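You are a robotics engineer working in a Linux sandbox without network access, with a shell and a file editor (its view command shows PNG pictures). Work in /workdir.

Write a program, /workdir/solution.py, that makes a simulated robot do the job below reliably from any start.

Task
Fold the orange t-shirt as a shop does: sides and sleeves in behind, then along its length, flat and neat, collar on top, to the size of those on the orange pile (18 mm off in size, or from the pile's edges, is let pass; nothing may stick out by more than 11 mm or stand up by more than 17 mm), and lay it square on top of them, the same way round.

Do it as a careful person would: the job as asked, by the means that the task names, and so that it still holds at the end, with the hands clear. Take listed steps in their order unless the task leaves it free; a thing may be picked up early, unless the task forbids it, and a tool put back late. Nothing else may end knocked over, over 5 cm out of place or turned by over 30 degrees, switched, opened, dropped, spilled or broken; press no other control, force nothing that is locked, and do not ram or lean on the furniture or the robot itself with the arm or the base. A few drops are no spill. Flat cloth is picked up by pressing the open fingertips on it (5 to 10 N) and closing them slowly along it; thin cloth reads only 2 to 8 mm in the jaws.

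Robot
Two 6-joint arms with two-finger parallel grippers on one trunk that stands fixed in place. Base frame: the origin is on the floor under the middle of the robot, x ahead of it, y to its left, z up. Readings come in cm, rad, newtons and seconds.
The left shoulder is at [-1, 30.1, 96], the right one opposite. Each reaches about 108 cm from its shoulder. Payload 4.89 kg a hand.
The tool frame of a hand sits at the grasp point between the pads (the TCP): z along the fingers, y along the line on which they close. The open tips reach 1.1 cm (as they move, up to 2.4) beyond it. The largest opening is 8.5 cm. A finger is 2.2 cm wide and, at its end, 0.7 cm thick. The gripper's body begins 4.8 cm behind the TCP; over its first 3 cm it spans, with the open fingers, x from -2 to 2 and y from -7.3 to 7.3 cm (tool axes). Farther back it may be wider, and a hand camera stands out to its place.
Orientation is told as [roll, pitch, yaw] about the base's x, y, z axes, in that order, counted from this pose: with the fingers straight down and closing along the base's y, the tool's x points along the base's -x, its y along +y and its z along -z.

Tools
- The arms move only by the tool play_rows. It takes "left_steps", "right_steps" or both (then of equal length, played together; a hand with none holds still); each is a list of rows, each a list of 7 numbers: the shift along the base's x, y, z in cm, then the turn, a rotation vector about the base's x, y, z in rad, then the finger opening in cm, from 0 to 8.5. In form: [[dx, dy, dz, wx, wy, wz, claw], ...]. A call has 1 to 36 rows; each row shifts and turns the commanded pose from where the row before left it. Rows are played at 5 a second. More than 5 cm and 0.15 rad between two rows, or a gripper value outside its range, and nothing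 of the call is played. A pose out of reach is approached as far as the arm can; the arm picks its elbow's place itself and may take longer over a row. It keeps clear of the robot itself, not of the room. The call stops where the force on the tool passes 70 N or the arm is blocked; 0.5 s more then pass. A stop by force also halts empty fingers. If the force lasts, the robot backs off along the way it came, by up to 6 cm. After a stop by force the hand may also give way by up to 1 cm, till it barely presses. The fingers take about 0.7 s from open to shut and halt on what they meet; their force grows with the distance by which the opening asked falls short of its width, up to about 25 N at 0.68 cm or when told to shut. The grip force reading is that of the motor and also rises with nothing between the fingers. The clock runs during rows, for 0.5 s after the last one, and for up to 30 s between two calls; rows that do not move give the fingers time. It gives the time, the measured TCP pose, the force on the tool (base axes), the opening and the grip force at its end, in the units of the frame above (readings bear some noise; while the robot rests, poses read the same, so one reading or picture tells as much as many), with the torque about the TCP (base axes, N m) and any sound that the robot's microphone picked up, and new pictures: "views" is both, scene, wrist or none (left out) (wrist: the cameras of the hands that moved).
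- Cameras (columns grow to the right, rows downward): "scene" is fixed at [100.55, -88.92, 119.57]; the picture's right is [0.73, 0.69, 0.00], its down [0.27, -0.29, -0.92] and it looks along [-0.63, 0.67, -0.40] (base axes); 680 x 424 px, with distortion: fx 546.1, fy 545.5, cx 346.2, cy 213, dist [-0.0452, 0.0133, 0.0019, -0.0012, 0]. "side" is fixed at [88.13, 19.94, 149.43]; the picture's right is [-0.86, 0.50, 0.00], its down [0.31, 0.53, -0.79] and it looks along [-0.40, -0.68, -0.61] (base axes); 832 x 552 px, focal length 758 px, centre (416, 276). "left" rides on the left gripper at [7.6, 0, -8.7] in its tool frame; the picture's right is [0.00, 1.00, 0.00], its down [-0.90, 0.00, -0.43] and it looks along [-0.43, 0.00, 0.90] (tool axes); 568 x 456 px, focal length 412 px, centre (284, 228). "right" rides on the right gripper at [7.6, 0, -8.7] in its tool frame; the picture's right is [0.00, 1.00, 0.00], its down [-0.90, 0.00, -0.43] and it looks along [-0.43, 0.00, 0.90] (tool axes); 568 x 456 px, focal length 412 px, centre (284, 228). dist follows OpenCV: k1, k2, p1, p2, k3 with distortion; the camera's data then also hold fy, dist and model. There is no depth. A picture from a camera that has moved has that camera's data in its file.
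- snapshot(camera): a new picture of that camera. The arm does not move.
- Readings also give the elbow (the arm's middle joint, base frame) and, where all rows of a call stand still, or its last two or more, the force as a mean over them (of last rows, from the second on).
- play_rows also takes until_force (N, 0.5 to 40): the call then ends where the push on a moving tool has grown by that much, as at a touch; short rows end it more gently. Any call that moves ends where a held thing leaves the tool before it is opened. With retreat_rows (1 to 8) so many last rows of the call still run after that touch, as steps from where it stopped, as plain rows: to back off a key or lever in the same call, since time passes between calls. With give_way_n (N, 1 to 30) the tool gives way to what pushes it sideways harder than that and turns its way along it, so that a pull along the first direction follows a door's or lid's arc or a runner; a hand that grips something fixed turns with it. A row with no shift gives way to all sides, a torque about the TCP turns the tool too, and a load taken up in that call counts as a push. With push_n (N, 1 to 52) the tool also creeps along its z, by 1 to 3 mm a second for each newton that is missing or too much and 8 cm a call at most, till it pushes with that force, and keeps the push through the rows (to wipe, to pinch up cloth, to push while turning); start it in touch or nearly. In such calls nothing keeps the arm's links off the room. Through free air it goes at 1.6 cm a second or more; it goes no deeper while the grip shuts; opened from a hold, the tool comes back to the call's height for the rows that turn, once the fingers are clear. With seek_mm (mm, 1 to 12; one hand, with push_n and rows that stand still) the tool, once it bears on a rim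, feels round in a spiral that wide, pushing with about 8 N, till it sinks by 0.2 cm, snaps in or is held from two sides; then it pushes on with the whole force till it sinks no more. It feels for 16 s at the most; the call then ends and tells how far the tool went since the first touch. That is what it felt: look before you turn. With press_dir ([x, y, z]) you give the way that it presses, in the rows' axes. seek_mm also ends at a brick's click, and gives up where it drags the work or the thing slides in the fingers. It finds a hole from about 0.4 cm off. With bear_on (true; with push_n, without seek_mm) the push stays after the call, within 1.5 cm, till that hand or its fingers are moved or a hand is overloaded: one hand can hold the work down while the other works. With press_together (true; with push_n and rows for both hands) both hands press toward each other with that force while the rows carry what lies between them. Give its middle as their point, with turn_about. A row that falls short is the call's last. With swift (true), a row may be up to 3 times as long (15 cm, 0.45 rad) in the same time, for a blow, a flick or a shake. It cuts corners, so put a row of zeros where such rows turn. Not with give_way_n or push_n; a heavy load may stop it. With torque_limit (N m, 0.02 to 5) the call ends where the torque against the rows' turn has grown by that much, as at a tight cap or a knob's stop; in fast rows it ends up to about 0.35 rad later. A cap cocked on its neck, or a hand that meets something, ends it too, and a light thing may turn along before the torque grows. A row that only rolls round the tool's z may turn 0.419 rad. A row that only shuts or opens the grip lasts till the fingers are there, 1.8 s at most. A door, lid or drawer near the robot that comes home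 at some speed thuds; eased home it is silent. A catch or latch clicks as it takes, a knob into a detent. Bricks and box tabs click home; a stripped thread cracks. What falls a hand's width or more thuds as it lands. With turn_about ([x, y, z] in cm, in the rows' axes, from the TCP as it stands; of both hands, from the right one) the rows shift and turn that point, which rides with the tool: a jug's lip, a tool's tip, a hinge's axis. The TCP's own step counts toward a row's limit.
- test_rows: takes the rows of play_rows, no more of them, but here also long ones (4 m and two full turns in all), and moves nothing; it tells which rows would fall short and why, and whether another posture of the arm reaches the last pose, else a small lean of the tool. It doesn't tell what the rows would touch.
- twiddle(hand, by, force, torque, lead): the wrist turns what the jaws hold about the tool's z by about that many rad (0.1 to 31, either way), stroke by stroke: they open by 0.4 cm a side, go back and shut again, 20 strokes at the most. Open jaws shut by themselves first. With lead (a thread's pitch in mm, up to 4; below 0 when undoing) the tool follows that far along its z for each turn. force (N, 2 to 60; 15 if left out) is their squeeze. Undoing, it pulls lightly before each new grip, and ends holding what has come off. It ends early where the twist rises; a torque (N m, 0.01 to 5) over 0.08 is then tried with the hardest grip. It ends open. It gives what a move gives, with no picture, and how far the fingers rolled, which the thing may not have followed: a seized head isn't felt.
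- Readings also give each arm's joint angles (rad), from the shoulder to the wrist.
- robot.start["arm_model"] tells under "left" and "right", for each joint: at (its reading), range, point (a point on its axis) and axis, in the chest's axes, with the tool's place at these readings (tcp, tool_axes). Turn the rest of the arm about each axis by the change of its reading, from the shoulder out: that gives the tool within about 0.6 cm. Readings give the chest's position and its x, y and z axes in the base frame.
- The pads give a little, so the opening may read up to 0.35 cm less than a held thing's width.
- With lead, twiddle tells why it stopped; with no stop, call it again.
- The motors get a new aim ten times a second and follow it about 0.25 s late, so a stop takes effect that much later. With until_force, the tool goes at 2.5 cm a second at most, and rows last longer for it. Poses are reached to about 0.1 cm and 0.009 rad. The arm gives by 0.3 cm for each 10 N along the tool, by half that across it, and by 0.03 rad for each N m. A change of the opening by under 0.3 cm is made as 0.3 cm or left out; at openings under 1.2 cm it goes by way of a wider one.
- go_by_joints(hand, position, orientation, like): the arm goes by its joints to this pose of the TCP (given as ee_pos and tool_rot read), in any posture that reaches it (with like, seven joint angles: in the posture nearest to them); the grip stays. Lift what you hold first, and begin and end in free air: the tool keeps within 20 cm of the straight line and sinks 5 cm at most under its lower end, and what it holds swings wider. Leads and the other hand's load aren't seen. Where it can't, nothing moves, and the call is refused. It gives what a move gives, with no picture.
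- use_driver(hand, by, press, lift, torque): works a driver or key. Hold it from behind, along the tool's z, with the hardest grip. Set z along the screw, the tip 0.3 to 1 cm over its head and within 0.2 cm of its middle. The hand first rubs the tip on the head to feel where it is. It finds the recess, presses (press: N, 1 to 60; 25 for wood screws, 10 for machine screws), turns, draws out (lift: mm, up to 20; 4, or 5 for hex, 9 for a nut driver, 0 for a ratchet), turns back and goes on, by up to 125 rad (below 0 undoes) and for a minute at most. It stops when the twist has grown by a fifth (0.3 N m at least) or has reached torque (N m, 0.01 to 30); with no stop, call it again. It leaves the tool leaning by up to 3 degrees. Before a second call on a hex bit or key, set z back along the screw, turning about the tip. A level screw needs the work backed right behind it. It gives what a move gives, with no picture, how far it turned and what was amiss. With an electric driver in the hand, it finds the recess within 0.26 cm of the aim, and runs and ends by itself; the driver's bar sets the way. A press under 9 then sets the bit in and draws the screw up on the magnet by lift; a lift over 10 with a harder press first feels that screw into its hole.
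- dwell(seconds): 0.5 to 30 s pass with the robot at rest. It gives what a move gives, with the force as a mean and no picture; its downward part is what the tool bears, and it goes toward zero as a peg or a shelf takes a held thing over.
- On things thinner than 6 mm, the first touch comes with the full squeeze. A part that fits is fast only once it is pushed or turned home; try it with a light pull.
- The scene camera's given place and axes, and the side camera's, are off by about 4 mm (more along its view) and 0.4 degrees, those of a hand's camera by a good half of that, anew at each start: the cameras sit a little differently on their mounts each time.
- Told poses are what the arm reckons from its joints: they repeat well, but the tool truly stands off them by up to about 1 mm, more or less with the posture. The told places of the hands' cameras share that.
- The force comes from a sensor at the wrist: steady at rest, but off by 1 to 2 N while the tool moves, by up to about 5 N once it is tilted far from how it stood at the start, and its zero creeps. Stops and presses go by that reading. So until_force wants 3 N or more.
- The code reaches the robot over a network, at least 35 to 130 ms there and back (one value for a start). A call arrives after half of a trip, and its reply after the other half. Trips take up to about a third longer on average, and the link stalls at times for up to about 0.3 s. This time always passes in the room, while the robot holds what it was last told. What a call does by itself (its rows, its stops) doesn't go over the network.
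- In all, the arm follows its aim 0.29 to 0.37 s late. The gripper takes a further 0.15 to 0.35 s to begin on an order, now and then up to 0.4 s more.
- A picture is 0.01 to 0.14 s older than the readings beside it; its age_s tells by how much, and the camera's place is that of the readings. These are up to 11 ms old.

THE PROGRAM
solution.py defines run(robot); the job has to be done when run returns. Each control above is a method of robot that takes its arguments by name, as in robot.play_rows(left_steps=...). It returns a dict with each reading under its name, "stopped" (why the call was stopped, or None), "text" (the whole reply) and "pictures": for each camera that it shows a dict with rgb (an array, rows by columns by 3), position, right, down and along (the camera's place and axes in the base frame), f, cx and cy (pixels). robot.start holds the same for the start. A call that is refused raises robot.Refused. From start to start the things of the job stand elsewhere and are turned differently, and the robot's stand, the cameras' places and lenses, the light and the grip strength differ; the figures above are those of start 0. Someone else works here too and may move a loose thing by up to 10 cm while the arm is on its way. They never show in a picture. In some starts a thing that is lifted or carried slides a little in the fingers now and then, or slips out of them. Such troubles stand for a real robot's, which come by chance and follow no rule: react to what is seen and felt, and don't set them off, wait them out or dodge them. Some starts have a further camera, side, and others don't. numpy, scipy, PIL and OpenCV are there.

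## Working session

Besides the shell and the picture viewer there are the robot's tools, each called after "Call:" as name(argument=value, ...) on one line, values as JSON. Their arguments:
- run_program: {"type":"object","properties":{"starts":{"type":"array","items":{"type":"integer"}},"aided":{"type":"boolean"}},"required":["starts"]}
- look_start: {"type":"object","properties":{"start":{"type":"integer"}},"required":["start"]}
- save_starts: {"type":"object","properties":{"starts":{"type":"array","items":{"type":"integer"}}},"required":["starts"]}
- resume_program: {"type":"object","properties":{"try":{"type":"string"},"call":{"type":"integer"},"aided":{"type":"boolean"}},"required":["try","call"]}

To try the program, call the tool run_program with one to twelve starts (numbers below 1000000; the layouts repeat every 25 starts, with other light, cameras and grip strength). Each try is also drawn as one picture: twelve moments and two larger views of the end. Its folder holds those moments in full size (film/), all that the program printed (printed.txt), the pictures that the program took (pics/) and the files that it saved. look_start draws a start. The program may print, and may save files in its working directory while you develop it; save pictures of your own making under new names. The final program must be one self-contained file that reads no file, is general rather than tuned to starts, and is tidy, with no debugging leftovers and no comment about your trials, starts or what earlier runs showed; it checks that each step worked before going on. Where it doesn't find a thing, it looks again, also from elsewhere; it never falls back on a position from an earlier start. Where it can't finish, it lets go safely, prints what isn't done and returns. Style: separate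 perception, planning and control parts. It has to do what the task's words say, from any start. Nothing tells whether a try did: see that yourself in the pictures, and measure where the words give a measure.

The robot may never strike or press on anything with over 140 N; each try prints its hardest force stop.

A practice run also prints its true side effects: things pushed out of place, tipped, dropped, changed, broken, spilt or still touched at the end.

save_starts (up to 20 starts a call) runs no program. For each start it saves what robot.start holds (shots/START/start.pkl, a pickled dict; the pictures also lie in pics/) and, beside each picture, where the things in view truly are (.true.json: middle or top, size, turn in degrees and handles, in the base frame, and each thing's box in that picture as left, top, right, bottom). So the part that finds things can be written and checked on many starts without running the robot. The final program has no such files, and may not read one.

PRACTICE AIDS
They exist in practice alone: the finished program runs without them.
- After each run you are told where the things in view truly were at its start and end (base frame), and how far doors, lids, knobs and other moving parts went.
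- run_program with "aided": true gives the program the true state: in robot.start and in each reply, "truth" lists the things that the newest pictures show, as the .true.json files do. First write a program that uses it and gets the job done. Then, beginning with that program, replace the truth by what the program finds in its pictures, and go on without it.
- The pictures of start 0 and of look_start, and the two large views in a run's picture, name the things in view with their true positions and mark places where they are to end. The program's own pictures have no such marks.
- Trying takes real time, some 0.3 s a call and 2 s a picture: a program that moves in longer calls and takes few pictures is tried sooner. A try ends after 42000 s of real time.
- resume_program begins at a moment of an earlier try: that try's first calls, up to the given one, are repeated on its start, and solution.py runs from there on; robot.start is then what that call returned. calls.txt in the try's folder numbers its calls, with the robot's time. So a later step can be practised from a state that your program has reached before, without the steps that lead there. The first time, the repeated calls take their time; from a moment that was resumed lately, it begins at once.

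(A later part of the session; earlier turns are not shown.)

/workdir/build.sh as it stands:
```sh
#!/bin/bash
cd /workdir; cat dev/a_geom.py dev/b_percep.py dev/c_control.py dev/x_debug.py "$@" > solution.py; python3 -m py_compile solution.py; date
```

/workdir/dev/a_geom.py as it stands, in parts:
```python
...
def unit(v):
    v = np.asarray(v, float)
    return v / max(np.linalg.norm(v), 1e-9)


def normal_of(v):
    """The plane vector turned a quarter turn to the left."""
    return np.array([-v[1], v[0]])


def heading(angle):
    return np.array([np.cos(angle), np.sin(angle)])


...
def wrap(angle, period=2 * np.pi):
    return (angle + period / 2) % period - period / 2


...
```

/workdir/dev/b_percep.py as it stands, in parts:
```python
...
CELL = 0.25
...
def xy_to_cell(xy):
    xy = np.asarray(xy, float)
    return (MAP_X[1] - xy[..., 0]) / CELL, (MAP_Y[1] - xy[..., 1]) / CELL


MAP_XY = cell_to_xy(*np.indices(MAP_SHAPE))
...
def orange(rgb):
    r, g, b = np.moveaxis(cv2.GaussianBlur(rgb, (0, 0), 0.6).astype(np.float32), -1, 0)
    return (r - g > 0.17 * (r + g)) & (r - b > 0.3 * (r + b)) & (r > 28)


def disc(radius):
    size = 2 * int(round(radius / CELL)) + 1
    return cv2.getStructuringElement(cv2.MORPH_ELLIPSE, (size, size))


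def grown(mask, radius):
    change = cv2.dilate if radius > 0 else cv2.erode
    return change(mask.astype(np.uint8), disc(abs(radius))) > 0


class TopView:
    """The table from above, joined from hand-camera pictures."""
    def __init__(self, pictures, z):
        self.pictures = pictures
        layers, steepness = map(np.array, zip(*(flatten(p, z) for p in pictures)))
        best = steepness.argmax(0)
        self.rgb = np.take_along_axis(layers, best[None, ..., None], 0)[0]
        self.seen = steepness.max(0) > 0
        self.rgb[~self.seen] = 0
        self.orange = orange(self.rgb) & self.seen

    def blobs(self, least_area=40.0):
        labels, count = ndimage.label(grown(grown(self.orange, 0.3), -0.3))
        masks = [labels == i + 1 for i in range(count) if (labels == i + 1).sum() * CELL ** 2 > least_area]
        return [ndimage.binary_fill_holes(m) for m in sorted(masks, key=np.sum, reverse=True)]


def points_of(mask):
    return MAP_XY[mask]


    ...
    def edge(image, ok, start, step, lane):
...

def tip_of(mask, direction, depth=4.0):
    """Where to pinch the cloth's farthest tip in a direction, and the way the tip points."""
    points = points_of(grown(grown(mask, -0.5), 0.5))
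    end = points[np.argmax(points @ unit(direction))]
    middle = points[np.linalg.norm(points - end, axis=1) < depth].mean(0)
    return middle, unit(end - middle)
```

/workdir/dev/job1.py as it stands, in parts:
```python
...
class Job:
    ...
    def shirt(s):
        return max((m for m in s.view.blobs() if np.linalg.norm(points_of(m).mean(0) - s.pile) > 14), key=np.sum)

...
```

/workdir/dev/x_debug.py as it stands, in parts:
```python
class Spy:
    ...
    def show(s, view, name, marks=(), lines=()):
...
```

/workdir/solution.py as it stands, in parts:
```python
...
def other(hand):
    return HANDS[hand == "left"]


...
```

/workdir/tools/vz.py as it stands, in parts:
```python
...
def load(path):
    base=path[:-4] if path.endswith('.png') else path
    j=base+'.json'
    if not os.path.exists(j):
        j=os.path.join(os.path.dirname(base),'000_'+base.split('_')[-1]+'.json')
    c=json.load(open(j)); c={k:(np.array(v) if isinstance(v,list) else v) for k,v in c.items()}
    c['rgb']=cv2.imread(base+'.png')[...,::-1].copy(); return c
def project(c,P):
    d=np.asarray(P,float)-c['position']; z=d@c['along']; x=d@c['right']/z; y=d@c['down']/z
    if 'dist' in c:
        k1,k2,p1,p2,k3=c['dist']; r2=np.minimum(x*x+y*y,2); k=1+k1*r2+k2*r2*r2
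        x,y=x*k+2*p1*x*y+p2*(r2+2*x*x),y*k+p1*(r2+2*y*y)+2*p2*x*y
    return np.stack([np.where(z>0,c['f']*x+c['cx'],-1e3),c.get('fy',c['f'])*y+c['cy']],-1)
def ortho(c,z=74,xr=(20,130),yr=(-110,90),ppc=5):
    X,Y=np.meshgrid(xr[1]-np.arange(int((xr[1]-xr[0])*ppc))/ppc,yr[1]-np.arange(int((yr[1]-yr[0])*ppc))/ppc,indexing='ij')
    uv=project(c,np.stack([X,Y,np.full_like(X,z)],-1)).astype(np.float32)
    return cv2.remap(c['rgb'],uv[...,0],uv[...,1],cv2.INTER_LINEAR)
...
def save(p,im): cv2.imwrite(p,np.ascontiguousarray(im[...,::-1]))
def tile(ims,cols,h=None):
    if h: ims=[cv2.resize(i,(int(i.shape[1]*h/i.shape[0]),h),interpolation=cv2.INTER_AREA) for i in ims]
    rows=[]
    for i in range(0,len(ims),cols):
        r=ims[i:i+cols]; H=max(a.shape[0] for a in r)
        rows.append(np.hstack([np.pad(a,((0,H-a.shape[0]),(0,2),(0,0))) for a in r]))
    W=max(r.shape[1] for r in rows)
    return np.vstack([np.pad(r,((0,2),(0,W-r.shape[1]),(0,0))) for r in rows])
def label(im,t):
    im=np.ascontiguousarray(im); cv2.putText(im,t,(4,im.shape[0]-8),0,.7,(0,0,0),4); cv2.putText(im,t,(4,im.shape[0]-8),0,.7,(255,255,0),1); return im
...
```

```bash
cd /workdir && python3 - <<'E'
import pickle,numpy as np
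st=pickle.load(open('shots/1/start.pkl','rb'))
print([k for k in st])
for h in ('left','right'):
    m=st['arm_model'][h]
    print(h,m.keys() if isinstance(m,dict) else type(m))
    for j in m['joints'] if 'joints' in m else []: print(j)
    print({k:v for k,v in m.items() if k!='joints'})
    print(st[h+'_ee_pos'],st[h+'_joint angles'] if h+'_joint angles' in st else None)
E
cat dev/e6.py | head -30; grep -n "snap\|#" runs/008_start1/log.txt | cut -c1-230 | sed -n 1,16p
```

```text
['stopped', 'text', 'clock', 'left_ee_pos', 'left_tool_rot', 'left_contact_force', 'left_torque', 'left_opening', 'left_grip_force', 'left_joint angles', 'left_elbow', 'right_ee_pos', 'right_tool_rot', 'right_contact_force', 'right_torque', 'right_opening', 'right_grip_force', 'right_joint angles', 'right_elbow', 'chest position', 'chest axes', 'pictures', 'arm_model']
left dict_keys(['at', 'range', 'point', 'axis', 'slides', 'tcp', 'tool_axes'])
{'at': [0.08866, 0.09128, 0.0, 1.55998, 1.65335, 1.56992, 0.08901], 'range': [[-2.96706, 2.96706], [-1.65806, 1.95477], [0.0, 0.0], [0.03491, 2.86234], [-1.15192, 4.76475], [-2.96706, 2.96706], [-3.05433, 3.05433]], 'point': [[6.0, 42.0, 0.0], [4.78, 28.25, 0.0], [4.78, 28.25, 0.0], [9.8, 40.96, 42.32], [48.72, 37.5, 39.17], [47.59, 24.85, 39.17], [57.57, 23.95, 29.19]], 'axis': [[0.0, 0.0, -1.0], [0.0885, 0.9961, 0.0], [0.0, 0.0, 0.0], [0.0885, 0.9961, 0.0], [-0.0885, -0.9961, 0.0], [0.9961, -0.0885, 0.002], [-0.0019, 0.001, 1.0]], 'slides': [False, False, False, False, False, False, False], 'tcp': [57.6, 23.94, 14.98], 'tool_axes': [[-1.0, -0.0004, -0.0019], [-0.0004, 1.0, -0.001], [0.0019, -0.001, -1.0]]}
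[57.59, 23.93, 110.98] [0.089, 0.091, 0.0, 1.56, 1.653, 1.571, 0.089]
right dict_keys(['at', 'range', 'point', 'axis', 'slides', 'tcp', 'tool_axes'])
{'at': [0.1206, 0.34296, 0.0, 1.51687, 1.86, 1.5708, 0.1206], 'range': [[-2.96706, 2.96706], [-1.65806, 1.95477], [0.0, 0.0], [0.03491, 2.86234], [-1.15192, 4.76475], [-2.96706, 2.96706], [-3.05433, 3.05433]], 'point': [[6.0, -42.0, 0.0], [4.34, -28.3, 0.0], [4.34, -28.3, 0.0], [20.1, -39.59, 40.03], [57.4, -35.07, 28.85], [55.88, -22.46, 28.85], [65.81, -21.26, 18.86]], 'axis': [[0.0, 0.0, 1.0], [-0.1203, 0.9927, 0.0], [0.0, 0.0, 0.0], [-0.1203, 0.9927, 0.0], [0.1203, -0.9927, 0.0], [-0.9927, -0.1203, -0.0002], [0.0002, 0.0, -1.0]], 'slides': [False, False, False, False, False, False, False], 'tcp': [65.81, -21.26, 4.65], 'tool_axes': [[-1.0, 0.0, -0.0002], [0.0, 1.0, 0.0], [0.0002, 0.0, -1.0]]}
[65.82, -21.26, 100.66] [0.12, 0.342, 0.0, 1.517, 1.861, 1.571, 0.12]

def run(robot):
    a = Arms(robot)
    a.go({'left': (np.array([60, 30, 105.]), attitude()), 'right': (np.array([55, -30, 105.]), attitude())})
    out = open('out.txt', 'w')
    def rows(h, poses):
        ps = [(a.position(h), a.turn(h))] + poses
        return [[*map(float, q - p), *map(float, (B * A.inv()).as_rotvec()), 3.0] for (p, A), (q, B) in zip(ps, ps[1:])]
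    first = True
    for z in (77, 125):
      for yaw in (0, -1.57, 1.57):
        for lean in (-.5, 0, .5):
            for y in (10, 25, 40, 55):
                r = robot.test_rows(left_steps=rows('left', [(np.array([x, y, z], float), attitude(yaw, lean)) for x in range(56, 18, -2)]))
                if first: print({k: v for k, v in r.items() if k != 'text'}); first = False
                print('near', z, yaw, lean, y, '|', r['text'].replace('\n', ' / '), file=out)
    for y in (0, 15, 30):
        for ang in (0, 45, 70, 90, -45, -70, -90):
            d = heading(np.radians(90 - ang))
            c = np.array([62, y])
            L = [(at_height(c + d * g / 2, 77), attitude(-1.57 - np.radians(ang) if ang < 20 else -1.57)) for g in range(44, 6, -2)]
            R = [(at_height(c - d * g / 2, 77), attitude(1.57 - np.radians(ang) if ang > -20 else 1.57)) for g in range(44, 6, -2)]
            r = robot.test_rows(left_steps=rows('left', L), right_steps=rows('right', R))
            print('pair', y, ang, '|', r['text'].replace('\n', ' / '), file=out)
1:#1 [1s] t=139.1 n=9   L[46.03, 22.01, 123.94] [-0.0, 0.3, 0.0] F[-0.2, -0.4, 0.7] o8.51 g0.0 R[41.98, -31.99, 118.0] [0.0, -0.0, 0.0] F[0.3, 0.3, 0.0] o8.51 g0.1
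2:#2 snap left
3:#3 [2s] t=140.8 n=4   L[45.99, 22.0, 124.03] [0.0, -0.0, 0.0] F[0.0, 0.5, 0.1] o8.51 g0.1
4:#4 snap left
6:#5 [7s] t=144.9 n=16   L[63.63, 37.24, 76.65] [-0.0, 0.0, -1.57] F[-0.5, 1.5, 1.9] o3.65 g0.1 R[63.02, 6.72, 76.63] [-0.0, 0.01, 1.57] F[0.1, -0.2, 0.3] o3.69 g0.1
7:#6 snap left
8:#7 snap right
9:#8 [16s] t=146.4 n=3 {'push_n': 6}  L[63.62, 37.23, 76.56] [-0.0, 0.0, -1.57] F[0.0, 1.0, 3.8] o3.65 g0.3 R[63.11, 6.76, 76.51] [-0.0, 0.0, 1.57] F[-1.1, -1.0, 6.4] o3.69 g1.4
10:#9 [43s] t=149.8 n=6   L[63.54, 37.23, 76.7] [-0.0, 0.01, -1.57] F[-0.5, 0.2, 2.6] o0.23 g41.0 R[63.12, 6.76, 76.65] [-0.0, -0.0, 1.57] F[-1.1, -0.1, 5.9] o0.27 g41.1
11:#10 snap left
12:#11 snap right
13:#12 [73s] t=153.7 n=15   L[82.01, 30.05, 125.24] [1.0, 0.0, -1.58] F[-0.2, 1.9, -1.0] o0.23 g41.6 R[81.92, -0.12, 125.04] [-1.0, 0.0, 1.56] F[0.3, -2.4, -2.2] o0.23 g40.2
14:#13 [105s] t=158.2 n=19   L[42.29, 30.11, 80.57] [0.5, 0.0, -1.57] F[0.4, 0.9, 0.3] o0.23 g40.9 R[40.16, -0.11, 78.51] [-0.5, -0.0, 1.57] F[0.3, -1.2, -0.2] o0.23 g40.6
15:#14 snap left
16:#15 snap right
17:#16 [118s] t=160.5 n=8   L[42.3, 30.1, 80.57] [0.5, 0.0, -1.57] F[0.8, 1.1, 0.1] o3.04 g0.1 R[39.85, -0.13, 79.15] [-0.5, -0.0, 1.57] F[-0.4, -1.2, -1.4] o2.96 g0.1
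```

```bash
cd /workdir && python3 - <<'E'
import sys,glob,json; sys.path.insert(0,'tools')
from vz import *
ims=[]
for r,c,yaw in (('005_start1',(59.0,-34.4),-112),('005_start4',(49.4,-38.6),-85),('005_start17',(64.8,-41.2),-113),('005_start8',(41.6,-20.6),-92),('005_start21',(65.4,-46),-98),('005_start2',(55.5,-30.7),-73)):
    best=None
    for f in glob.glob(f'runs/{r}/pics/*_right.png'):
        cam=load(f); uv=project(cam,[*c,78.1]); d=np.linalg.norm(uv-(284,200))
        if best is None or d<best[0]: best=(d,cam,f)
    cam=best[1]; im=ortho(cam,78.1,(c[0]-18,c[0]+18),(c[1]-18,c[1]+18),12)
    u=np.array([np.cos(np.radians(yaw)),np.sin(np.radians(yaw))]); v=np.array([-u[1],u[0]])
    for a in (1,-1):
        for b in (1,-1):
            p=a*10.75*u+b*12.2*v; cv2.circle(im,(int((18-p[1])*12),int((18-p[0])*12)),2,(0,0,255),-1)
    ims.append(label(im,r[4:]+str(np.round(cam['position']).astype(int))))
save('view/m.jpg',tile(ims,3))
E
```

```text
(no output)
```

View /workdir/view/m.jpg

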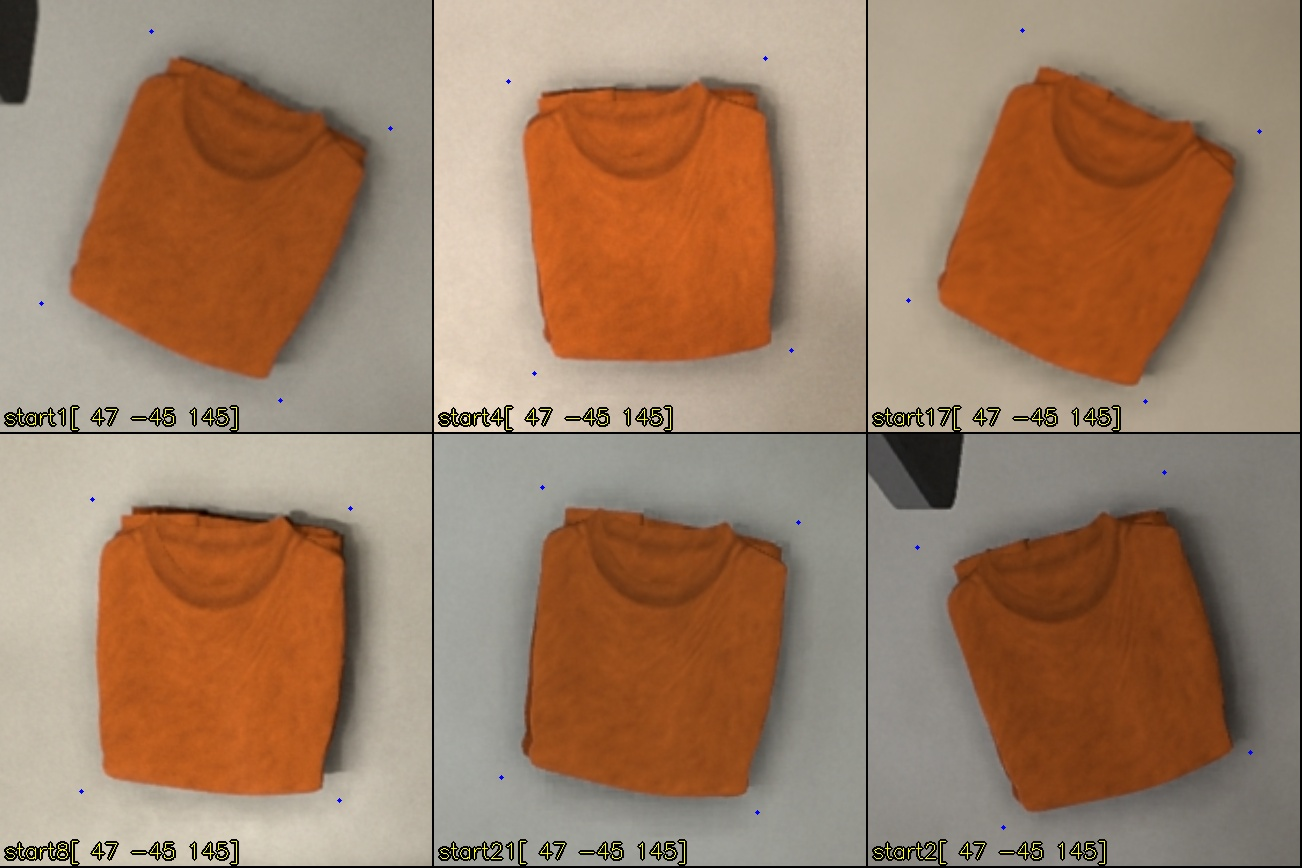

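```bash
cd /workdir && mkdir -p old && cp -r dev old/dev1 && cat > dev/b2_shape.py <<'E'


# The shirt lying flat, in cm: u across it, v from the hem toward the collar.
HEM_CORNER, CUFF_CORNER = np.array([17.0, 0.0]), np.array([25.9, 34.5])
HALF_OUTLINE = np.array([HEM_CORNER, (16.5, 27.6), (19.0, 26.3), CUFF_CORNER, (14.5, 43.3), (6.5, 47.2), (5.6, 48.3), (0, 47.3)])
OUTLINE = np.vstack([HALF_OUTLINE, HALF_OUTLINE[-2::-1] * (-1, 1)])
SHIRT_MIDDLE = np.array([0.0, 24.0])


def distance_field(mask):
    """Signed distance in cm from a mask's border, below zero inside."""
    return ((ndimage.distance_transform_edt(~mask) - ndimage.distance_transform_edt(mask)) * CELL).astype(np.float32)


def sample(field, rows, cols):
    return ndimage.map_coordinates(field, [rows, cols], order=1, mode="nearest")


def outline_field():
    canvas = np.zeros((320, 320), np.uint8)
    cv2.fillPoly(canvas, [np.round((OUTLINE - SHIRT_MIDDLE + 40) / CELL * 16).astype(np.int32)], 1, shift=4)
    return distance_field(canvas > 0) + CELL / 2


OUTLINE_FIELD = outline_field()


def outside_shirt(uv):
    """How far points of the shirt's own plane lie outside its outline."""
    cells = (uv - SHIRT_MIDDLE + 40) / CELL
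    return sample(OUTLINE_FIELD, cells[..., 1], cells[..., 0])


class Frame:
    """A place and a direction on the table: u runs to the left of `up`, v along it."""

    def __init__(self, origin, up):
        self.origin, self.up = np.array(origin, float), unit(up)
        self.side = normal_of(self.up)

    def direction(self, uv):
        uv = np.asarray(uv, float)
        return uv[..., :1] * self.side + uv[..., 1:] * self.up

    def world(self, uv):
        return self.origin + self.direction(uv)

    def local(self, xy):
        offset = np.asarray(xy, float) - self.origin
        return np.stack([offset @ self.side, offset @ self.up], -1)


class Drape:
    """The shirt on the table, doubled over along one crease at most."""

    def __init__(self, centre, angle, crease_angle=0.0, crease_offset=99.0):
        self.frame = Frame(np.asarray(centre) - SHIRT_MIDDLE[1] * heading(angle), heading(angle))
        self.crease_normal, self.crease_offset = heading(crease_angle), crease_offset
        self.match = 0.0

    def beyond_crease(self, uv):
        return (uv - SHIRT_MIDDLE) @ self.crease_normal - self.crease_offset

    def mirrored(self, uv):
        return uv - 2 * self.beyond_crease(uv)[..., None] * self.crease_normal

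    def place(self, uv):
        """Where points of the shirt lie on the table."""
        uv = np.asarray(uv, float)
        return self.frame.world(np.where(self.beyond_crease(uv)[..., None] > 0, self.mirrored(uv), uv))

    def cover(self, xy, softness):
        """1 where the shirt covers the table, 0 elsewhere."""
        uv = self.frame.local(xy)
        outside = np.maximum(self.beyond_crease(uv), np.minimum(outside_shirt(uv), outside_shirt(self.mirrored(uv))))
        return np.clip(0.5 - outside / softness, 0, 1)


COARSE_GRID = np.stack(np.meshgrid(*[np.arange(-36, 36.1, 1.5)] * 2), -1).reshape(-1, 2)


@functools.cache
def drape_catalogue():
    """Outlines of the shirt with all sorts of creases, each centred on its own middle."""
    entries, covers = [], []
    for crease_angle in np.radians(np.arange(0, 360, 6)):
        for offset in np.arange(0, 29, 1.5):
            weights = Drape((0, 0), 0, crease_angle, offset).cover(COARSE_GRID, 1.5)
            centre = -weights @ COARSE_GRID / weights.sum()
            entries.append((centre, crease_angle, offset))
            covers.append(Drape(centre, 0, crease_angle, offset).cover(COARSE_GRID, 1.5))
    return entries, np.array(covers, np.float32)


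def refine_drape(mask_field, points, guess):
    """Adjusts a drape's numbers (angles are scaled to cm at 20 cm) till it covers the mask best."""
    seen = np.clip(0.5 - sample(mask_field, *xy_to_cell(points)), 0, 1)

    def build(p):
        return Drape(p[:2], p[2] / 20, *((p[3] / 20, p[4]) if len(p) > 3 else ()))

    def mismatch(p):
        cover = build(p).cover(points, 1.0)
        return np.abs(cover - seen).sum() / np.maximum(cover, seen).sum()

    simplex = np.vstack([guess, guess + 1.2 * np.eye(len(guess))])
    result = optimize.minimize(mismatch, guess, method="Nelder-Mead", options=dict(initial_simplex=simplex, xatol=0.05, fatol=1e-4))
    drape = build(result.x)
    drape.match = 1 - result.fun
    return drape


def fit_drapes(mask):
    """The flat shirt that explains a mask best, and the best creased ones."""
    field, middle = distance_field(mask), points_of(mask).mean(0)
    points = MAP_XY[::4, ::4][field[::4, ::4] < 9]
    angles = np.radians(np.arange(0, 360, 5))
    turned = np.array([np.clip(0.5 - sample(field, *xy_to_cell(middle + Rotation.from_euler("z", a).apply(
        np.c_[COARSE_GRID, np.zeros(len(COARSE_GRID))])[:, :2])) / 1.5, 0, 1) for a in angles], np.float32)
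    entries, covers = drape_catalogue()
    common = covers @ turned.T
    matches = common / (covers.sum(1)[:, None] + turned.sum(1) - common)
    creased = []
    for _ in range(6):
        entry, turn = np.unravel_index(matches.argmax(), matches.shape)
        centre, crease_angle, offset = entries[entry]
        start = middle + centre[0] * heading(angles[turn]) + centre[1] * normal_of(heading(angles[turn]))
        creased.append(refine_drape(field, points, np.array([*start, 20 * angles[turn], 20 * crease_angle, offset])))
        matches[:, np.abs(wrap(angles - angles[turn])) < 0.3] = 0
    flat = max((refine_drape(field, points, np.array([*middle, 20 * a])) for a in np.arange(6) * np.pi / 3), key=lambda d: d.match)
    return flat, sorted(creased, key=lambda d: -d.match)
E
sed -i '1,4c import functools\n\nimport cv2\nimport numpy as np\nfrom scipy import ndimage, optimize' dev/a_geom.py && head -8 dev/a_geom.py
cat > tools/fit_test.py <<'E'
import sys,glob,time; sys.path.insert(0,'tools')
from vz import tile,label,save
exec(open('dev/a_geom.py').read()+open('dev/b_percep.py').read()+open('dev/b2_shape.py').read())
def dense(P,n=20): return np.vstack([a+(b-a)*np.linspace(0,1,n)[:,None] for a,b in zip(P,np.roll(P,-1,0))])
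ims=[]
for f in sys.argv[1:]:
    rgb=cv2.imread(f)[...,::-1].copy(); v=TopView.__new__(TopView); v.orange=orange(rgb)
    m=max([b for b in v.blobs() if b.sum()>3000],key=lambda b:points_of(b)[:,1].mean())
    t=time.time(); flat,cr=fit_drapes(m); print(f,round(time.time()-t,1),round(flat.match,3),[round(d.match,3) for d in cr], m.sum()*CELL**2)
    im=cv2.imread(f.replace('raw','top'))[...,::-1].copy()
    px=lambda p:np.stack(xy_to_cell(p)[::-1],-1).round().astype(np.int32)
    cv2.polylines(im,[px(cr[0].place(dense(OUTLINE)))],True,(0,255,255),1)
    for k in (HEM_CORNER,CUFF_CORNER):
        for s in (1,-1): cv2.circle(im,tuple(map(int,px(cr[0].place(k*(s,1))))),4,(0,255,0) if k[1] else (255,0,255),1)
    c=px(points_of(m).mean(0)); im=np.pad(im,((150,150),(150,150),(0,0)))[c[1]+20:c[1]+280,c[0]+10:c[0]+290]
    ims.append(label(im,f'{cr[0].match:.2f} {cr[1].match:.2f} f{flat.match:.2f}'))
save('view/m.jpg',tile(ims,5,280))
E
python3 tools/fit_test.py runs/006_start*/raw04_diag.png runs/006_start{1,4,17}/raw05* runs/006_start{1,4}/raw06* runs/006_start{1,3,4,17}/raw03*
```

```text
import functools

import cv2
import numpy as np
from scipy import ndimage, optimize
from scipy.spatial.transform import Rotation

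HANDS = ("left", "right")
runs/006_start0/raw04_diag.png 0.8 0.603 [np.float64(0.843), np.float64(0.838), np.float64(0.838), np.float64(0.837), np.float64(0.824), np.float64(0.812)] 899.8125
runs/006_start1/raw04_diag.png 0.4 0.744 [np.float64(0.935), np.float64(0.861), np.float64(0.859), np.float64(0.851), np.float64(0.815), np.float64(0.81)] 1253.6875
runs/006_start17/raw04_diag.png 0.4 0.648 [np.float64(0.858), np.float64(0.858), np.float64(0.85), np.float64(0.834), np.float64(0.83), np.float64(0.782)] 904.75
runs/006_start3/raw04_diag.png 0.3 0.626 [np.float64(0.812), np.float64(0.811), np.float64(0.799), np.float64(0.789), np.float64(0.789), np.float64(0.777)] 799.5
runs/006_start4/raw04_diag.png 0.4 0.661 [np.float64(0.894), np.float64(0.891), np.float64(0.856), np.float64(0.856), np.float64(0.798), np.float64(0.781)] 970.4375
runs/006_start8/raw04_diag.png 0.3 0.566 [np.float64(0.795), np.float64(0.759), np.float64(0.724), np.float64(0.713), np.float64(0.712), np.float64(0.711)] 725.875
runs/006_start1/raw05_sleeves.png 0.4 0.724 [np.float64(0.913), np.float64(0.844), np.float64(0.839), np.float64(0.837), np.float64(0.834), np.float64(0.832)] 1300.0
runs/006_start4/raw05_sleeves.png 0.3 0.713 [np.float64(0.922), np.float64(0.87), np.float64(0.866), np.float64(0.865), np.float64(0.821), np.float64(0.798)] 1143.625
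runs/006_start17/raw05_sleeves.png 0.3 0.572 [np.float64(0.766), np.float64(0.741), np.float64(0.737), np.float64(0.727), np.float64(0.714), np.float64(0.711)] 826.875
runs/006_start1/raw06_hem.png 0.3 0.817 [np.float64(0.885), np.float64(0.864), np.float64(0.855), np.float64(0.854), np.float64(0.831), np.float64(0.815)] 1413.3125
runs/006_start4/raw06_hem.png 0.3 0.788 [np.float64(0.883), np.float64(0.878), np.float64(0.852), np.float64(0.844), np.float64(0.843), np.float64(0.817)] 1335.0
runs/006_start1/raw03_lay2.png 0.3 0.5 [np.float64(0.646), np.float64(0.637), np.float64(0.612), np.float64(0.609), np.float64(0.598), np.float64(0.598)] 577.3125
runs/006_start3/raw03_lay2.png 0.3 0.612 [np.float64(0.764), np.float64(0.763), np.float64(0.757), np.float64(0.75), np.float64(0.74), np.float64(0.74)] 757.375
runs/006_start4/raw03_lay2.png 0.3 0.603 [np.float64(0.727), np.float64(0.716), np.float64(0.685), np.float64(0.685), np.float64(0.684), np.float64(0.678)] 646.5625
runs/006_start17/raw03_lay2.png 0.3 0.59 [np.float64(0.734), np.float64(0.73), np.float64(0.729), np.float64(0.728), np.float64(0.72), np.float64(0.711)] 710.75
```

View /workdir/view/m.jpg

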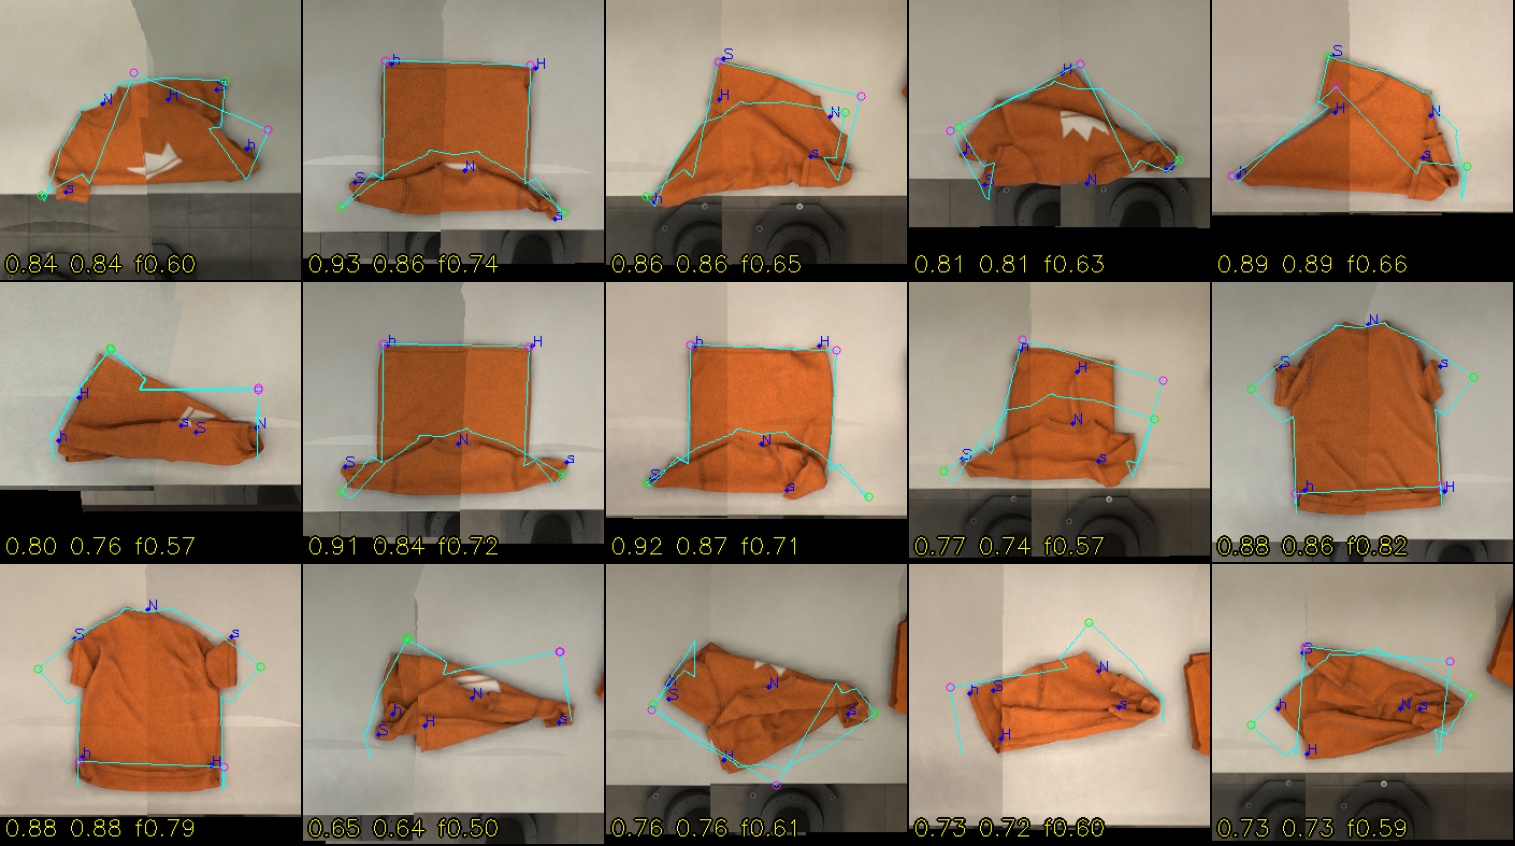

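```bash
cd /workdir && cat > dev/a_geom.py <<'E'
"""Unfolds a heaped t-shirt, folds it as a shop does and lays it on the pile.

Lengths are in cm and angles in rad, in the robot's base frame.
"""
import functools
import itertools
from dataclasses import dataclass

import cv2
import numpy as np
from scipy import ndimage, optimize
from scipy.spatial.transform import Rotation

HANDS = ("left", "right")
SIDE = {"left": 1, "right": -1}
UP = np.array([0.0, 0.0, 1.0])


class Mishap(Exception):
    """A step did not go as it should."""


# ---------------------------------------------------------------- geometry
def unit(v):
    v = np.asarray(v, float)
    return v / np.maximum(np.linalg.norm(v, axis=-1, keepdims=True), 1e-9)


def normal_of(v):
    """The plane vector turned a quarter turn to the left."""
    return np.array([-v[1], v[0]])


def heading(angle):
    return np.stack([np.cos(angle), np.sin(angle)], -1)


def angle_of(v):
    return np.arctan2(v[..., 1], v[..., 0])


def wrap(angle, period=2 * np.pi):
    return (angle + period / 2) % period - period / 2


def distance(a, b):
    return np.linalg.norm(np.asarray(a) - b, axis=-1)


def at_height(xy, z):
    xy = np.asarray(xy, float)[..., :2]
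    return np.concatenate([xy, np.broadcast_to(z, xy.shape[:-1])[..., None]], -1)


class Frame:
    """A place and a direction on the table: v runs along `up`, u to the left of it."""

    def __init__(self, origin, up):
        self.origin, self.up = np.array(origin, float), unit(up)
        self.side = normal_of(self.up)

    def direction(self, uv):
        uv = np.asarray(uv, float)
        return uv[..., :1] * self.side + uv[..., 1:] * self.up

    def world(self, uv):
        return self.origin + self.direction(uv)

    def local(self, xy):
        offset = np.asarray(xy, float) - self.origin
        return np.stack([offset @ self.side, offset @ self.up], -1)


@dataclass
class Box:
    """A rectangle round the origin of a frame: width along u, length along v."""
    frame: Frame
    size: np.ndarray

    def outside(self, xy):
        """How far points lie outside it, below zero inside."""
        return (np.abs(self.frame.local(xy)) - self.size / 2).max(-1)
E
python3 - <<'E'
s=open('/workdir/dev/b2_shape.py').read()
a=s.index('class Frame:'); b=s.index('class Drape:')
s=s[:a]+s[b:]
s=s.replace('''middle + Rotation.from_euler("z", a).apply(
        np.c_[COARSE_GRID, np.zeros(len(COARSE_GRID))])[:, :2])) / 1.5, 0, 1) for a in angles], np.float32)''','''Frame(middle, heading(a)).world(COARSE_GRID[:, ::-1])))
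                               / 1.5, 0, 1) for a in angles], np.float32)''')
s=s.replace("start = middle + centre[0] * heading(angles[turn]) + centre[1] * normal_of(heading(angles[turn]))","start = Frame(middle, heading(angles[turn])).world(centre[::-1])")
s=s.replace("return flat, sorted(creased, key=lambda d: -d.match)","return flat, sorted(creased, key=lambda d: -d.match)")
s=s.replace("SHIRT_MIDDLE = np.array([0.0, 24.0])","SHIRT_MIDDLE, PRINT_MIDDLE = np.array([0.0, 24.0]), np.array([0.0, 28.5])")
s+='''

@dataclass
class Corner:
    """A corner of the cloth's outline; `fill` is 0.25 at a right angle and 0.5 at a straight edge."""
    tip: np.ndarray
    inward: np.ndarray
    fill: float


def corners_of(mask, radius=3.5):
    kernel = disc(radius).astype(np.float32)
    fill = cv2.filter2D(mask.astype(np.float32), -1, kernel / kernel.sum())
    border = mask & ~grown(mask, -CELL)
    tips, fills, points = points_of(border), fill[border], points_of(mask)
    corners = []
    for i in np.argsort(fills):
        if fills[i] > 0.42:
            break
        if fills[i] <= fills[distance(tips, tips[i]) < 3].min() and all(distance(c.tip, tips[i]) > 3 for c in corners):
            inward = unit(points[distance(points, tips[i]) < radius].mean(0) - tips[i])
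            corners.append(Corner(tips[i], inward, float(fills[i])))
    return corners


class Cloth:
    """What a view from above tells about the loose shirt."""

    def __init__(self, view, mask):
        self.mask, self.points = mask, points_of(mask)
        self.middle = self.points.mean(0)
        self.corners = corners_of(mask)
        self.print_points = points_of(grown(grown(mask, -1) & view.pale, -CELL))

    @functools.cached_property
    def drapes(self):
        return fit_drapes(self.mask)

    def face_up(self, drape):
        """Whether the part of a drape that is not doubled over shows its front; None if that can't be told."""
        shown = (distance(self.print_points, drape.place(PRINT_MIDDLE)) < 10).sum() * CELL ** 2 > 6
        covered = outside_shirt(drape.mirrored(PRINT_MIDDLE[None]))[0] < 2
        if not shown and covered:
            return None
        return bool(shown) == bool(drape.beyond_crease(PRINT_MIDDLE) < 0)

    def extent(self, frame, axis, sign, across, band=0.6):
        """The outermost u (axis 0) or v (axis 1) of the cloth, at a given value of the other."""
        local = frame.local(self.points)
        lane = local[np.abs(local[:, 1 - axis] - across) < band, axis]
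        if not len(lane):
            raise Mishap("the shirt is not where it should lie")
        return sign * (sign * lane).max()


def box_round(mask):
    """The least rectangle round a mask."""
    centre, size, degrees = cv2.minAreaRect(points_of(mask).astype(np.float32))
    return Box(Frame(centre, heading(np.radians(degrees))), np.array(size[::-1]))


def pile_likeness(mask):
    """How well a blob fills a rectangle of about a folded shirt's size."""
    size = box_round(mask).size
    return mask.sum() * CELL ** 2 / size.prod() if 17 < size.min() and size.max() < 31 else 0.0


def folded_shirt_box(view, mask):
    """The rectangle of a folded shirt, with v toward the end where the collar's seams show."""
    box = box_round(mask)
    grey = np.log(view.rgb[..., 0].astype(np.float32) + 5)
    seams = np.abs(cv2.GaussianBlur(grey, (0, 0), 1.0) - cv2.GaussianBlur(grey, (0, 0), 4.0))
    ways = []
    for sign in (1, -1):
        ways += [Box(Frame(box.frame.origin, sign * box.frame.up), box.size),
                 Box(Frame(box.frame.origin, sign * box.frame.side), box.size[::-1])]
    plain = grown(mask, -2.2)

    def collar_signs(way):
        return seams[plain & (distance(MAP_XY, way.frame.world((0, way.size[1] / 2 - 3))) < 5.5)].mean()

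    return max((w for w in ways if w.size[1] > w.size[0] - 0.5), key=collar_signs)
'''
open('/workdir/dev/b2_shape.py','w').write(s)
s=open('/workdir/dev/b_percep.py').read()
s=s[:s.index('\n\ndef tip_of')]
s=s.replace("        self.orange = orange(self.rgb) & self.seen\n","        self.orange = orange(self.rgb) & self.seen\n        self.pale = self.seen & (self.rgb[..., 2] > 0.6 * self.rgb[..., 0])\n")
open('/workdir/dev/b_percep.py','w').write(s)
E
cat > dev/p_plan.py <<'E'


# ---------------------------------------------------------------- planning
ARM_BASE = {"left": np.array([6.0, 42.0]), "right": np.array([6.0, -42.0])}
SHOULDER_Z, ARM_LENGTH, WRIST_ASIDE, WRIST_AHEAD, TOOL_LENGTH = 96.0, 81.6, 13.4, 10.0, 24.2
TIP_LENGTH = 2.4
LEANS = np.array(sorted(np.arange(-0.7, 1.41, 0.05), key=abs))
NO_TILT = np.zeros(2)


def attitude(yaw=0.0, tilt=NO_TILT):
    """Tool turn: fingers down, yawed, then leaned so that they point along `tilt`, by its length."""
    return Rotation.from_rotvec([tilt[1], -tilt[0], 0]) * Rotation.from_rotvec(UP * yaw)


def finger_direction(tilt):
    lean = np.linalg.norm(tilt, axis=-1)
    return at_height(unit(tilt) * np.sin(lean)[..., None], -np.cos(lean))


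def reach_margin(hand, tips, tilts):
    """How many cm the arm has to spare with its shut fingertips at these places."""
    fingers = finger_direction(tilts)
    wrist = tips - (TOOL_LENGTH + TIP_LENGTH) * fingers - at_height(ARM_BASE[hand], SHOULDER_Z)
    radius = np.hypot(wrist[..., 0], wrist[..., 1])
    outward = at_height(heading(angle_of(wrist) + SIDE[hand] * np.arcsin(np.minimum(WRIST_ASIDE / radius, 1))), 0)
    joint = wrist - WRIST_AHEAD * unit(np.cross(np.cross(UP, outward), -fingers))
    span = np.hypot((joint * outward).sum(-1), joint[..., 2])
    return np.minimum(ARM_LENGTH - span, radius - np.interp(tips[..., 2], (95, 125), (27, 20)))


def easy_tilt(hand, tips, wanted=NO_TILT, spare=2.0):
    """The tilts nearest to the wanted one with which a hand gets to places, and the cm then lacking."""
    tips = np.asarray(tips, float)[..., None, :]
    tilts = wanted + LEANS[:, None] * unit(tips[..., :2] - ARM_BASE[hand])
    margins = np.minimum(reach_margin(hand, tips, tilts), spare)
    best = margins.argmax(-1)[..., None]
    return np.take_along_axis(tilts, best[..., None], -2)[..., 0, :], spare - np.take_along_axis(margins, best, -1)[..., 0]


def strain(hand, tips, lean_cost):
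    """How awkward places are for a hand."""
    tilts, lacking = easy_tilt(hand, tips)
    return lean_cost * np.linalg.norm(tilts, axis=-1) + 6 * lacking


def tip_pose(hand, tip, yaw, tilt=NO_TILT):
    """The pose of the TCP that has the shut fingertips at a place."""
    tilt = easy_tilt(hand, tip, tilt)[0]
    return tip - TIP_LENGTH * finger_direction(tilt), attitude(yaw, tilt)


def wrist_roll(hand, xy, yaw):
    """About how far a yaw takes the last joint from the middle of its range."""
    offset = np.asarray(xy) - ARM_BASE[hand]
    return yaw - angle_of(offset) - SIDE[hand] * np.arcsin(min(WRIST_ASIDE / np.linalg.norm(offset), 1))


@dataclass
class Table:
    z: float
    near: float
    far: float
    left: float


@dataclass
class Grasp:
    """A pinch: its middle, and the direction of the ridge of cloth that it makes."""
    xy: np.ndarray
    ridge: np.ndarray
    opening: float = 3.6
    thickness: float = 0.3


def tip_grasp(corner):
    """Takes a corner between the fingers, from both its sides."""
    return Grasp(corner.tip + 1.9 * corner.inward, corner.inward, 4.6)


def edge_grasp(edge_point, inward, ridge, inset=0.9, **details):
    """One finger on the cloth and the other beyond its edge."""
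    return Grasp(edge_point + inset * inward, ridge, **details)


def choose_yaws(grasps, ends=None):
    """The yaw for each pinch that suits the wrist, also where the hand ends (place, added yaw), cameras apart."""
    yaws = {}
    for hand, grasp in grasps.items():
        end, turn = (ends or {}).get(hand, (grasp.xy, 0.0))
        apart = sum(unit(grasp.xy - g.xy) * 40 / max(distance(grasp.xy, g.xy), 10) for g in grasps.values())

        def cost(yaw):
            roll = max(abs(wrist_roll(hand, grasp.xy, yaw)), abs(wrist_roll(hand, end, yaw + turn)))
            return 0.3 * roll + 30 * max(roll - 2.8, 0) + heading(yaw) @ apart

        yaws[hand] = min(wrap(angle_of(grasp.ridge), np.pi) + np.pi * np.arange(-1, 2), key=cost)
    return yaws


@dataclass
class Hang:
    """How the shirt hangs from the hands. Points are given as (toward the left hand, down)."""
    gap: float
    outline: np.ndarray
    pinches: np.ndarray

    @property
    def depth(self):
        return self.outline[:, 1].max()


def hang_between(left, right):
    """The hang of the shirt from two of its points."""
    line = Frame((left + right) / 2, normal_of(right - left))

    def hung(points):
        local = line.local(points)
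        return np.c_[local[:, 0], np.abs(local[:, 1])]

    keys = np.array([key * (sign, 1) for key in (HEM_CORNER, CUFF_CORNER) for sign in (1, -1)])
    return Hang(distance(left, right), hung(OUTLINE), hung(keys))


ROUGH_HANG = Hang(58, np.array([(-28, 0), (28, 0), (-18, 36), (18, 36), (0, 38)]), np.array([(-26, 0), (26, 0), (-3, 33), (3, 33)]))
STRING_HANG = Hang(0, np.array([(-5, -2), (5, -2), (-13, 40), (13, 40), (-10, 54), (10, 54)]), np.array([(0, 0), (0, 52)]))
LAY_EXTRA, LAY_HEIGHT = 3.0, 1.3


@dataclass
class Lay:
    """Where the hands end (their middle), the way they drag, and the way from the right one to the left."""
    end: np.ndarray
    drag: np.ndarray
    across: np.ndarray
    cost: float


def choose_lay(hands, hang, ways, table, pile):
    """The best place to lay the shirt down. `ways` lists (angle of the drag, angle from right hand to left, cost)."""
    ends = np.stack(np.meshgrid(np.arange(table.near, table.far, 2.5), np.arange(pile.frame.origin[1], table.left, 3.0)), -1).reshape(-1, 2)
    best = None
    for drag_angle, across_angle, cost in ways:
        drag, across = heading(drag_angle), heading(across_angle)

        def laid(points, ends):
            return ends[:, None] + points[:, :1] * across - points[:, 1:] * drag

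        rim = np.vstack([hang.outline, (hang.outline + np.roll(hang.outline, 1, 0)) / 2])
        cloth = laid(rim, ends)
        room = np.min([cloth[..., 0] - table.near - 2, table.far - 8 - cloth[..., 0], table.left - 3 - cloth[..., 1],
                       pile.outside(cloth) - 5], axis=0).min(1)
        keep = np.argsort(-np.minimum(room, 0), kind="stable")[:max(40, (room > -3).sum())]
        costs = cost + 4 * np.maximum(-room[keep], 0) + 0.3 * np.maximum(4 - room[keep], 0)
        for hand in hands:
            low = ends[keep] + SIDE[hand] * across * hang.gap / 2
            costs += strain(hand, at_height(low, table.z + LAY_HEIGHT), 6)
            costs += strain(hand, at_height(low - (hang.depth + LAY_EXTRA) * drag, table.z + hang.depth + 2), 2)
        pinches = at_height(laid(hang.pinches, ends[keep]), table.z)
        for first in range(0, len(hang.pinches), 2):
            pair = pinches[:, first:first + 2]
            left, right = strain("left", pair, 20), strain("right", pair, 20)
            costs += np.where(pair[:, 0, 1] > pair[:, 1, 1], left[:, 0] + right[:, 1], left[:, 1] + right[:, 0]) / 2
        if best is None or costs.min() < best.cost:
            best = Lay(ends[keep][costs.argmin()], drag, across, costs.min())
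    return best


def pair_ways(senses):
    """Ways to lay with both hands: sense -1 drags toward the robot, +1 away from it."""
    return [(turn + (np.pi if sense < 0 else 0), turn + np.pi / 2, 5 * turn ** 2 + 0.5 * sense)
            for sense in senses for turn in np.radians(np.arange(-60, 61, 10))]


@dataclass
class Move:
    """Take the shirt at these places, let it hang and lay it down again."""
    grasps: dict
    hang: Hang
    lay: Lay
    name: str


def pinch_strain(grasps, table):
    return sum(strain(hand, at_height(g.xy, table.z), 20) + 20 * max(table.near + 1 - g.xy[0], 0) for hand, g in grasps.items())


def string_move(cloth, table, pile, held=None):
    """One hand lifts the shirt by a tip and draws it out along the table: its far end is then a corner."""
    ways = [(sign * np.pi / 2 + turn, turn, 8 * turn ** 2) for sign in (1, -1) for turn in (-0.3, 0, 0.3)]
    lays = {hand: choose_lay([hand], STRING_HANG, ways, table, pile) for hand in HANDS}
    origin = cloth.middle if held is None else held
    options = []
    for corner, hand in itertools.product(cloth.corners, HANDS):
        grasps = {hand: tip_grasp(corner)}
        cost = lays[hand].cost + pinch_strain(grasps, table) + 40 * corner.fill - 0.7 * distance(corner.tip, origin)
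        options.append((cost, Move(grasps, STRING_HANG, lays[hand], "string")))
    return min(options, key=lambda option: option[0])[1] if options else None


def ends_move(cloth, table, pile):
    """Both hands take a drawn-out shirt by its ends; None if it is too short for that."""
    pairs = [(distance(a.tip, b.tip) - 25 * (a.fill + b.fill), a, b) for a, b in itertools.permutations(cloth.corners, 2)
             if a.tip[1] > b.tip[1] + 15 and distance(a.tip, b.tip) > 39]
    if not pairs:
        return None
    _, left, right = max(pairs, key=lambda pair: pair[0])
    return Move({"left": tip_grasp(left), "right": tip_grasp(right)}, ROUGH_HANG,
                choose_lay(HANDS, ROUGH_HANG, pair_ways((-1, 1)), table, pile), "ends")


def key_grasp(cloth, drape, key, partner):
    """The pinch at a hem or cuff corner of a drape and its doubt; None if the corner isn't laid bare."""
    expected = drape.place(key)
    inward = unit(drape.place(key + 3 * unit(SHIRT_MIDDLE + (0, 4) - key)) - expected)
    near_crease = abs(drape.beyond_crease(key)) < 5
    if not near_crease and outside_shirt(drape.mirrored(key[None]))[0] < 1.5:
        return None
    doubts = [(0.35 * distance(c.tip, expected) + 2 * (1 - c.inward @ inward) + 12 * max(c.fill - 0.27, 0), i)
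              for i, c in enumerate(cloth.corners) if distance(c.tip, expected) < 9]
    if not doubts:
        return None
    doubt, index = min(doubts)
    corner = cloth.corners[index]
    if near_crease or drape.match < 0.87 or doubt > 1.6:
        return tip_grasp(corner), doubt + 0.5
    ridge = unit(drape.place(key + unit(partner - key)) - expected)
    into = normal_of(ridge) * np.sign(normal_of(ridge) @ inward)
    along = 1.3 if corner.inward @ ridge > 0.45 else 0.0
    return edge_grasp(corner.tip + along * ridge, into, ridge), doubt


def corner_move(cloth, table, pile):
    """Both hands take two neighbouring corners, at best those of one side; None if no such are seen."""
    flat, creased = cloth.drapes
    mirror = np.array([-1, 1])
    pairs = [(HEM_CORNER, CUFF_CORNER, 0, "side"), (HEM_CORNER * mirror, CUFF_CORNER * mirror, 0, "side"),
             (HEM_CORNER, HEM_CORNER * mirror, 2.5, "hem"), (CUFF_CORNER, CUFF_CORNER * mirror, 3, "cuffs")]
    options = []
    for drape, (a, b, cost, name) in itertools.product([flat, *creased], pairs):
        taken = [key_grasp(cloth, drape, a, b), key_grasp(cloth, drape, b, a)]
        if drape.match < 0.79 or None in taken or distance(taken[0][0].xy, taken[1][0].xy) < 17:
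            continue
        if taken[0][0].xy[1] < taken[1][0].xy[1]:
            a, b, taken = b, a, taken[::-1]
        grasps = {"left": taken[0][0], "right": taken[1][0]}
        cost += 40 * (1 - drape.match) + taken[0][1] + taken[1][1] + 0.3 * pinch_strain(grasps, table)
        senses, face_up = (-1, 1), cloth.face_up(drape)
        if face_up is not None and name == "side":
            top_faces_away = normal_of(drape.frame.direction(a - b)) @ drape.frame.direction(SHIRT_MIDDLE - b) < 0
            senses = (1 if top_faces_away == face_up else -1,)
        options.append((cost, grasps, hang_between(a, b), senses, name))
    moves = []
    for cost, grasps, hang, senses, name in sorted(options, key=lambda option: option[0])[:3]:
        lay = choose_lay(HANDS, hang, pair_ways(senses), table, pile)
        moves.append((cost + 0.1 * lay.cost, Move(grasps, hang, lay, name)))
    return min(moves, key=lambda move: move[0])[1] if moves else None
E
cat > tools/plan_test.py <<'E'
import sys,glob,time; sys.path.insert(0,'tools')
exec(''.join(open('dev/'+f).read() for f in ('a_geom.py','b_percep.py','b2_shape.py','p_plan.py')))
L={0:((76,-80),-90,46,20),1:((59,-34.4),-112,25.75,65.5),4:((49.4,-38.6),-85,20.5,59.75),6:((82.6,-29.9),-84,46,68),7:((50.9,-16),-117,21,75),8:((41.6,-20.6),-92,20.75,69.75),12:((80.7,-10.3),-65,46,80),17:((64.8,-41.2),-113,35.5,59.75)}
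for s,(c,yaw,near,left) in L.items():
    pile=Box(Frame(c,heading(np.radians(yaw+90))),np.array([21.,24])); table=Table(74,near,near+72,left)
    for nm,hang in (('collarL',hang_between(CUFF_CORNER,HEM_CORNER)),('collarR',hang_between(HEM_CORNER,CUFF_CORNER))):
        for sense in (-1,1):
            t=time.time(); l=choose_lay(HANDS,hang,pair_ways((sense,)),table,pile)
            print(s,nm,sense,l.end.round(),round(np.degrees(angle_of(l.across))-90),round(l.cost,1),end=' | ')
    print(round(time.time()-t,2))
E
python3 tools/plan_test.py
```

```text
0 collarL -1 [ 48. -17.] 0 8.0 | 0 collarL 1 [ 94. -17.] -20 11.1 | 0 collarR -1 [ 64. -47.] 60 13.9 | 0 collarR 1 [ 96. -23.] 10 9.7 | 0.13
1 collarL -1 [38.  2.] 20 2.7 | 1 collarL 1 [83. 17.] 0 0.5 | 1 collarR -1 [33. 14.] 0 1.7 | 1 collarR 1 [76. 23.] 20 1.5 | 0.12
4 collarL -1 [30. 12.] -10 1.5 | 4 collarL 1 [78.  9.] 0 0.5 | 4 collarR -1 [30. 15.] -10 1.2 | 4 collarR 1 [73. 15.] 20 1.1 | 0.12
6 collarL -1 [64. 48.] -60 13.8 | 6 collarL 1 [96. 24.] -10 10.1 | 6 collarR -1 [48. 15.] 0 7.8 | 6 collarR 1 [94. 21.] 20 10.7 | 0.12
7 collarL -1 [31. 17.] 20 5.3 | 7 collarL 1 [76. 29.] -10 0.7 | 7 collarR -1 [34. 29.] 0 4.2 | 7 collarR 1 [66. 41.] 30 5.8 | 0.1
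8 collarL -1 [36. 15.] 20 4.1 | 8 collarL 1 [76. 24.] -10 0.7 | 8 collarR -1 [31. 27.] -10 2.5 | 8 collarR 1 [71. 30.] 20 2.2 | 0.1
12 collarL -1 [64. 50.] -60 14.5 | 12 collarL 1 [96. 23.] -10 10.3 | 12 collarR -1 [48. 32.] -10 22.8 | 12 collarR 1 [101. -10.] 10 25.9 | 0.09
17 collarL -1 [38.  1.] 0 5.0 | 17 collarL 1 [88. 16.] -10 1.3 | 17 collarR -1 [40. 16.] 0 2.7 | 17 collarR 1 [83. 22.] 20 4.0 | 0.11
```

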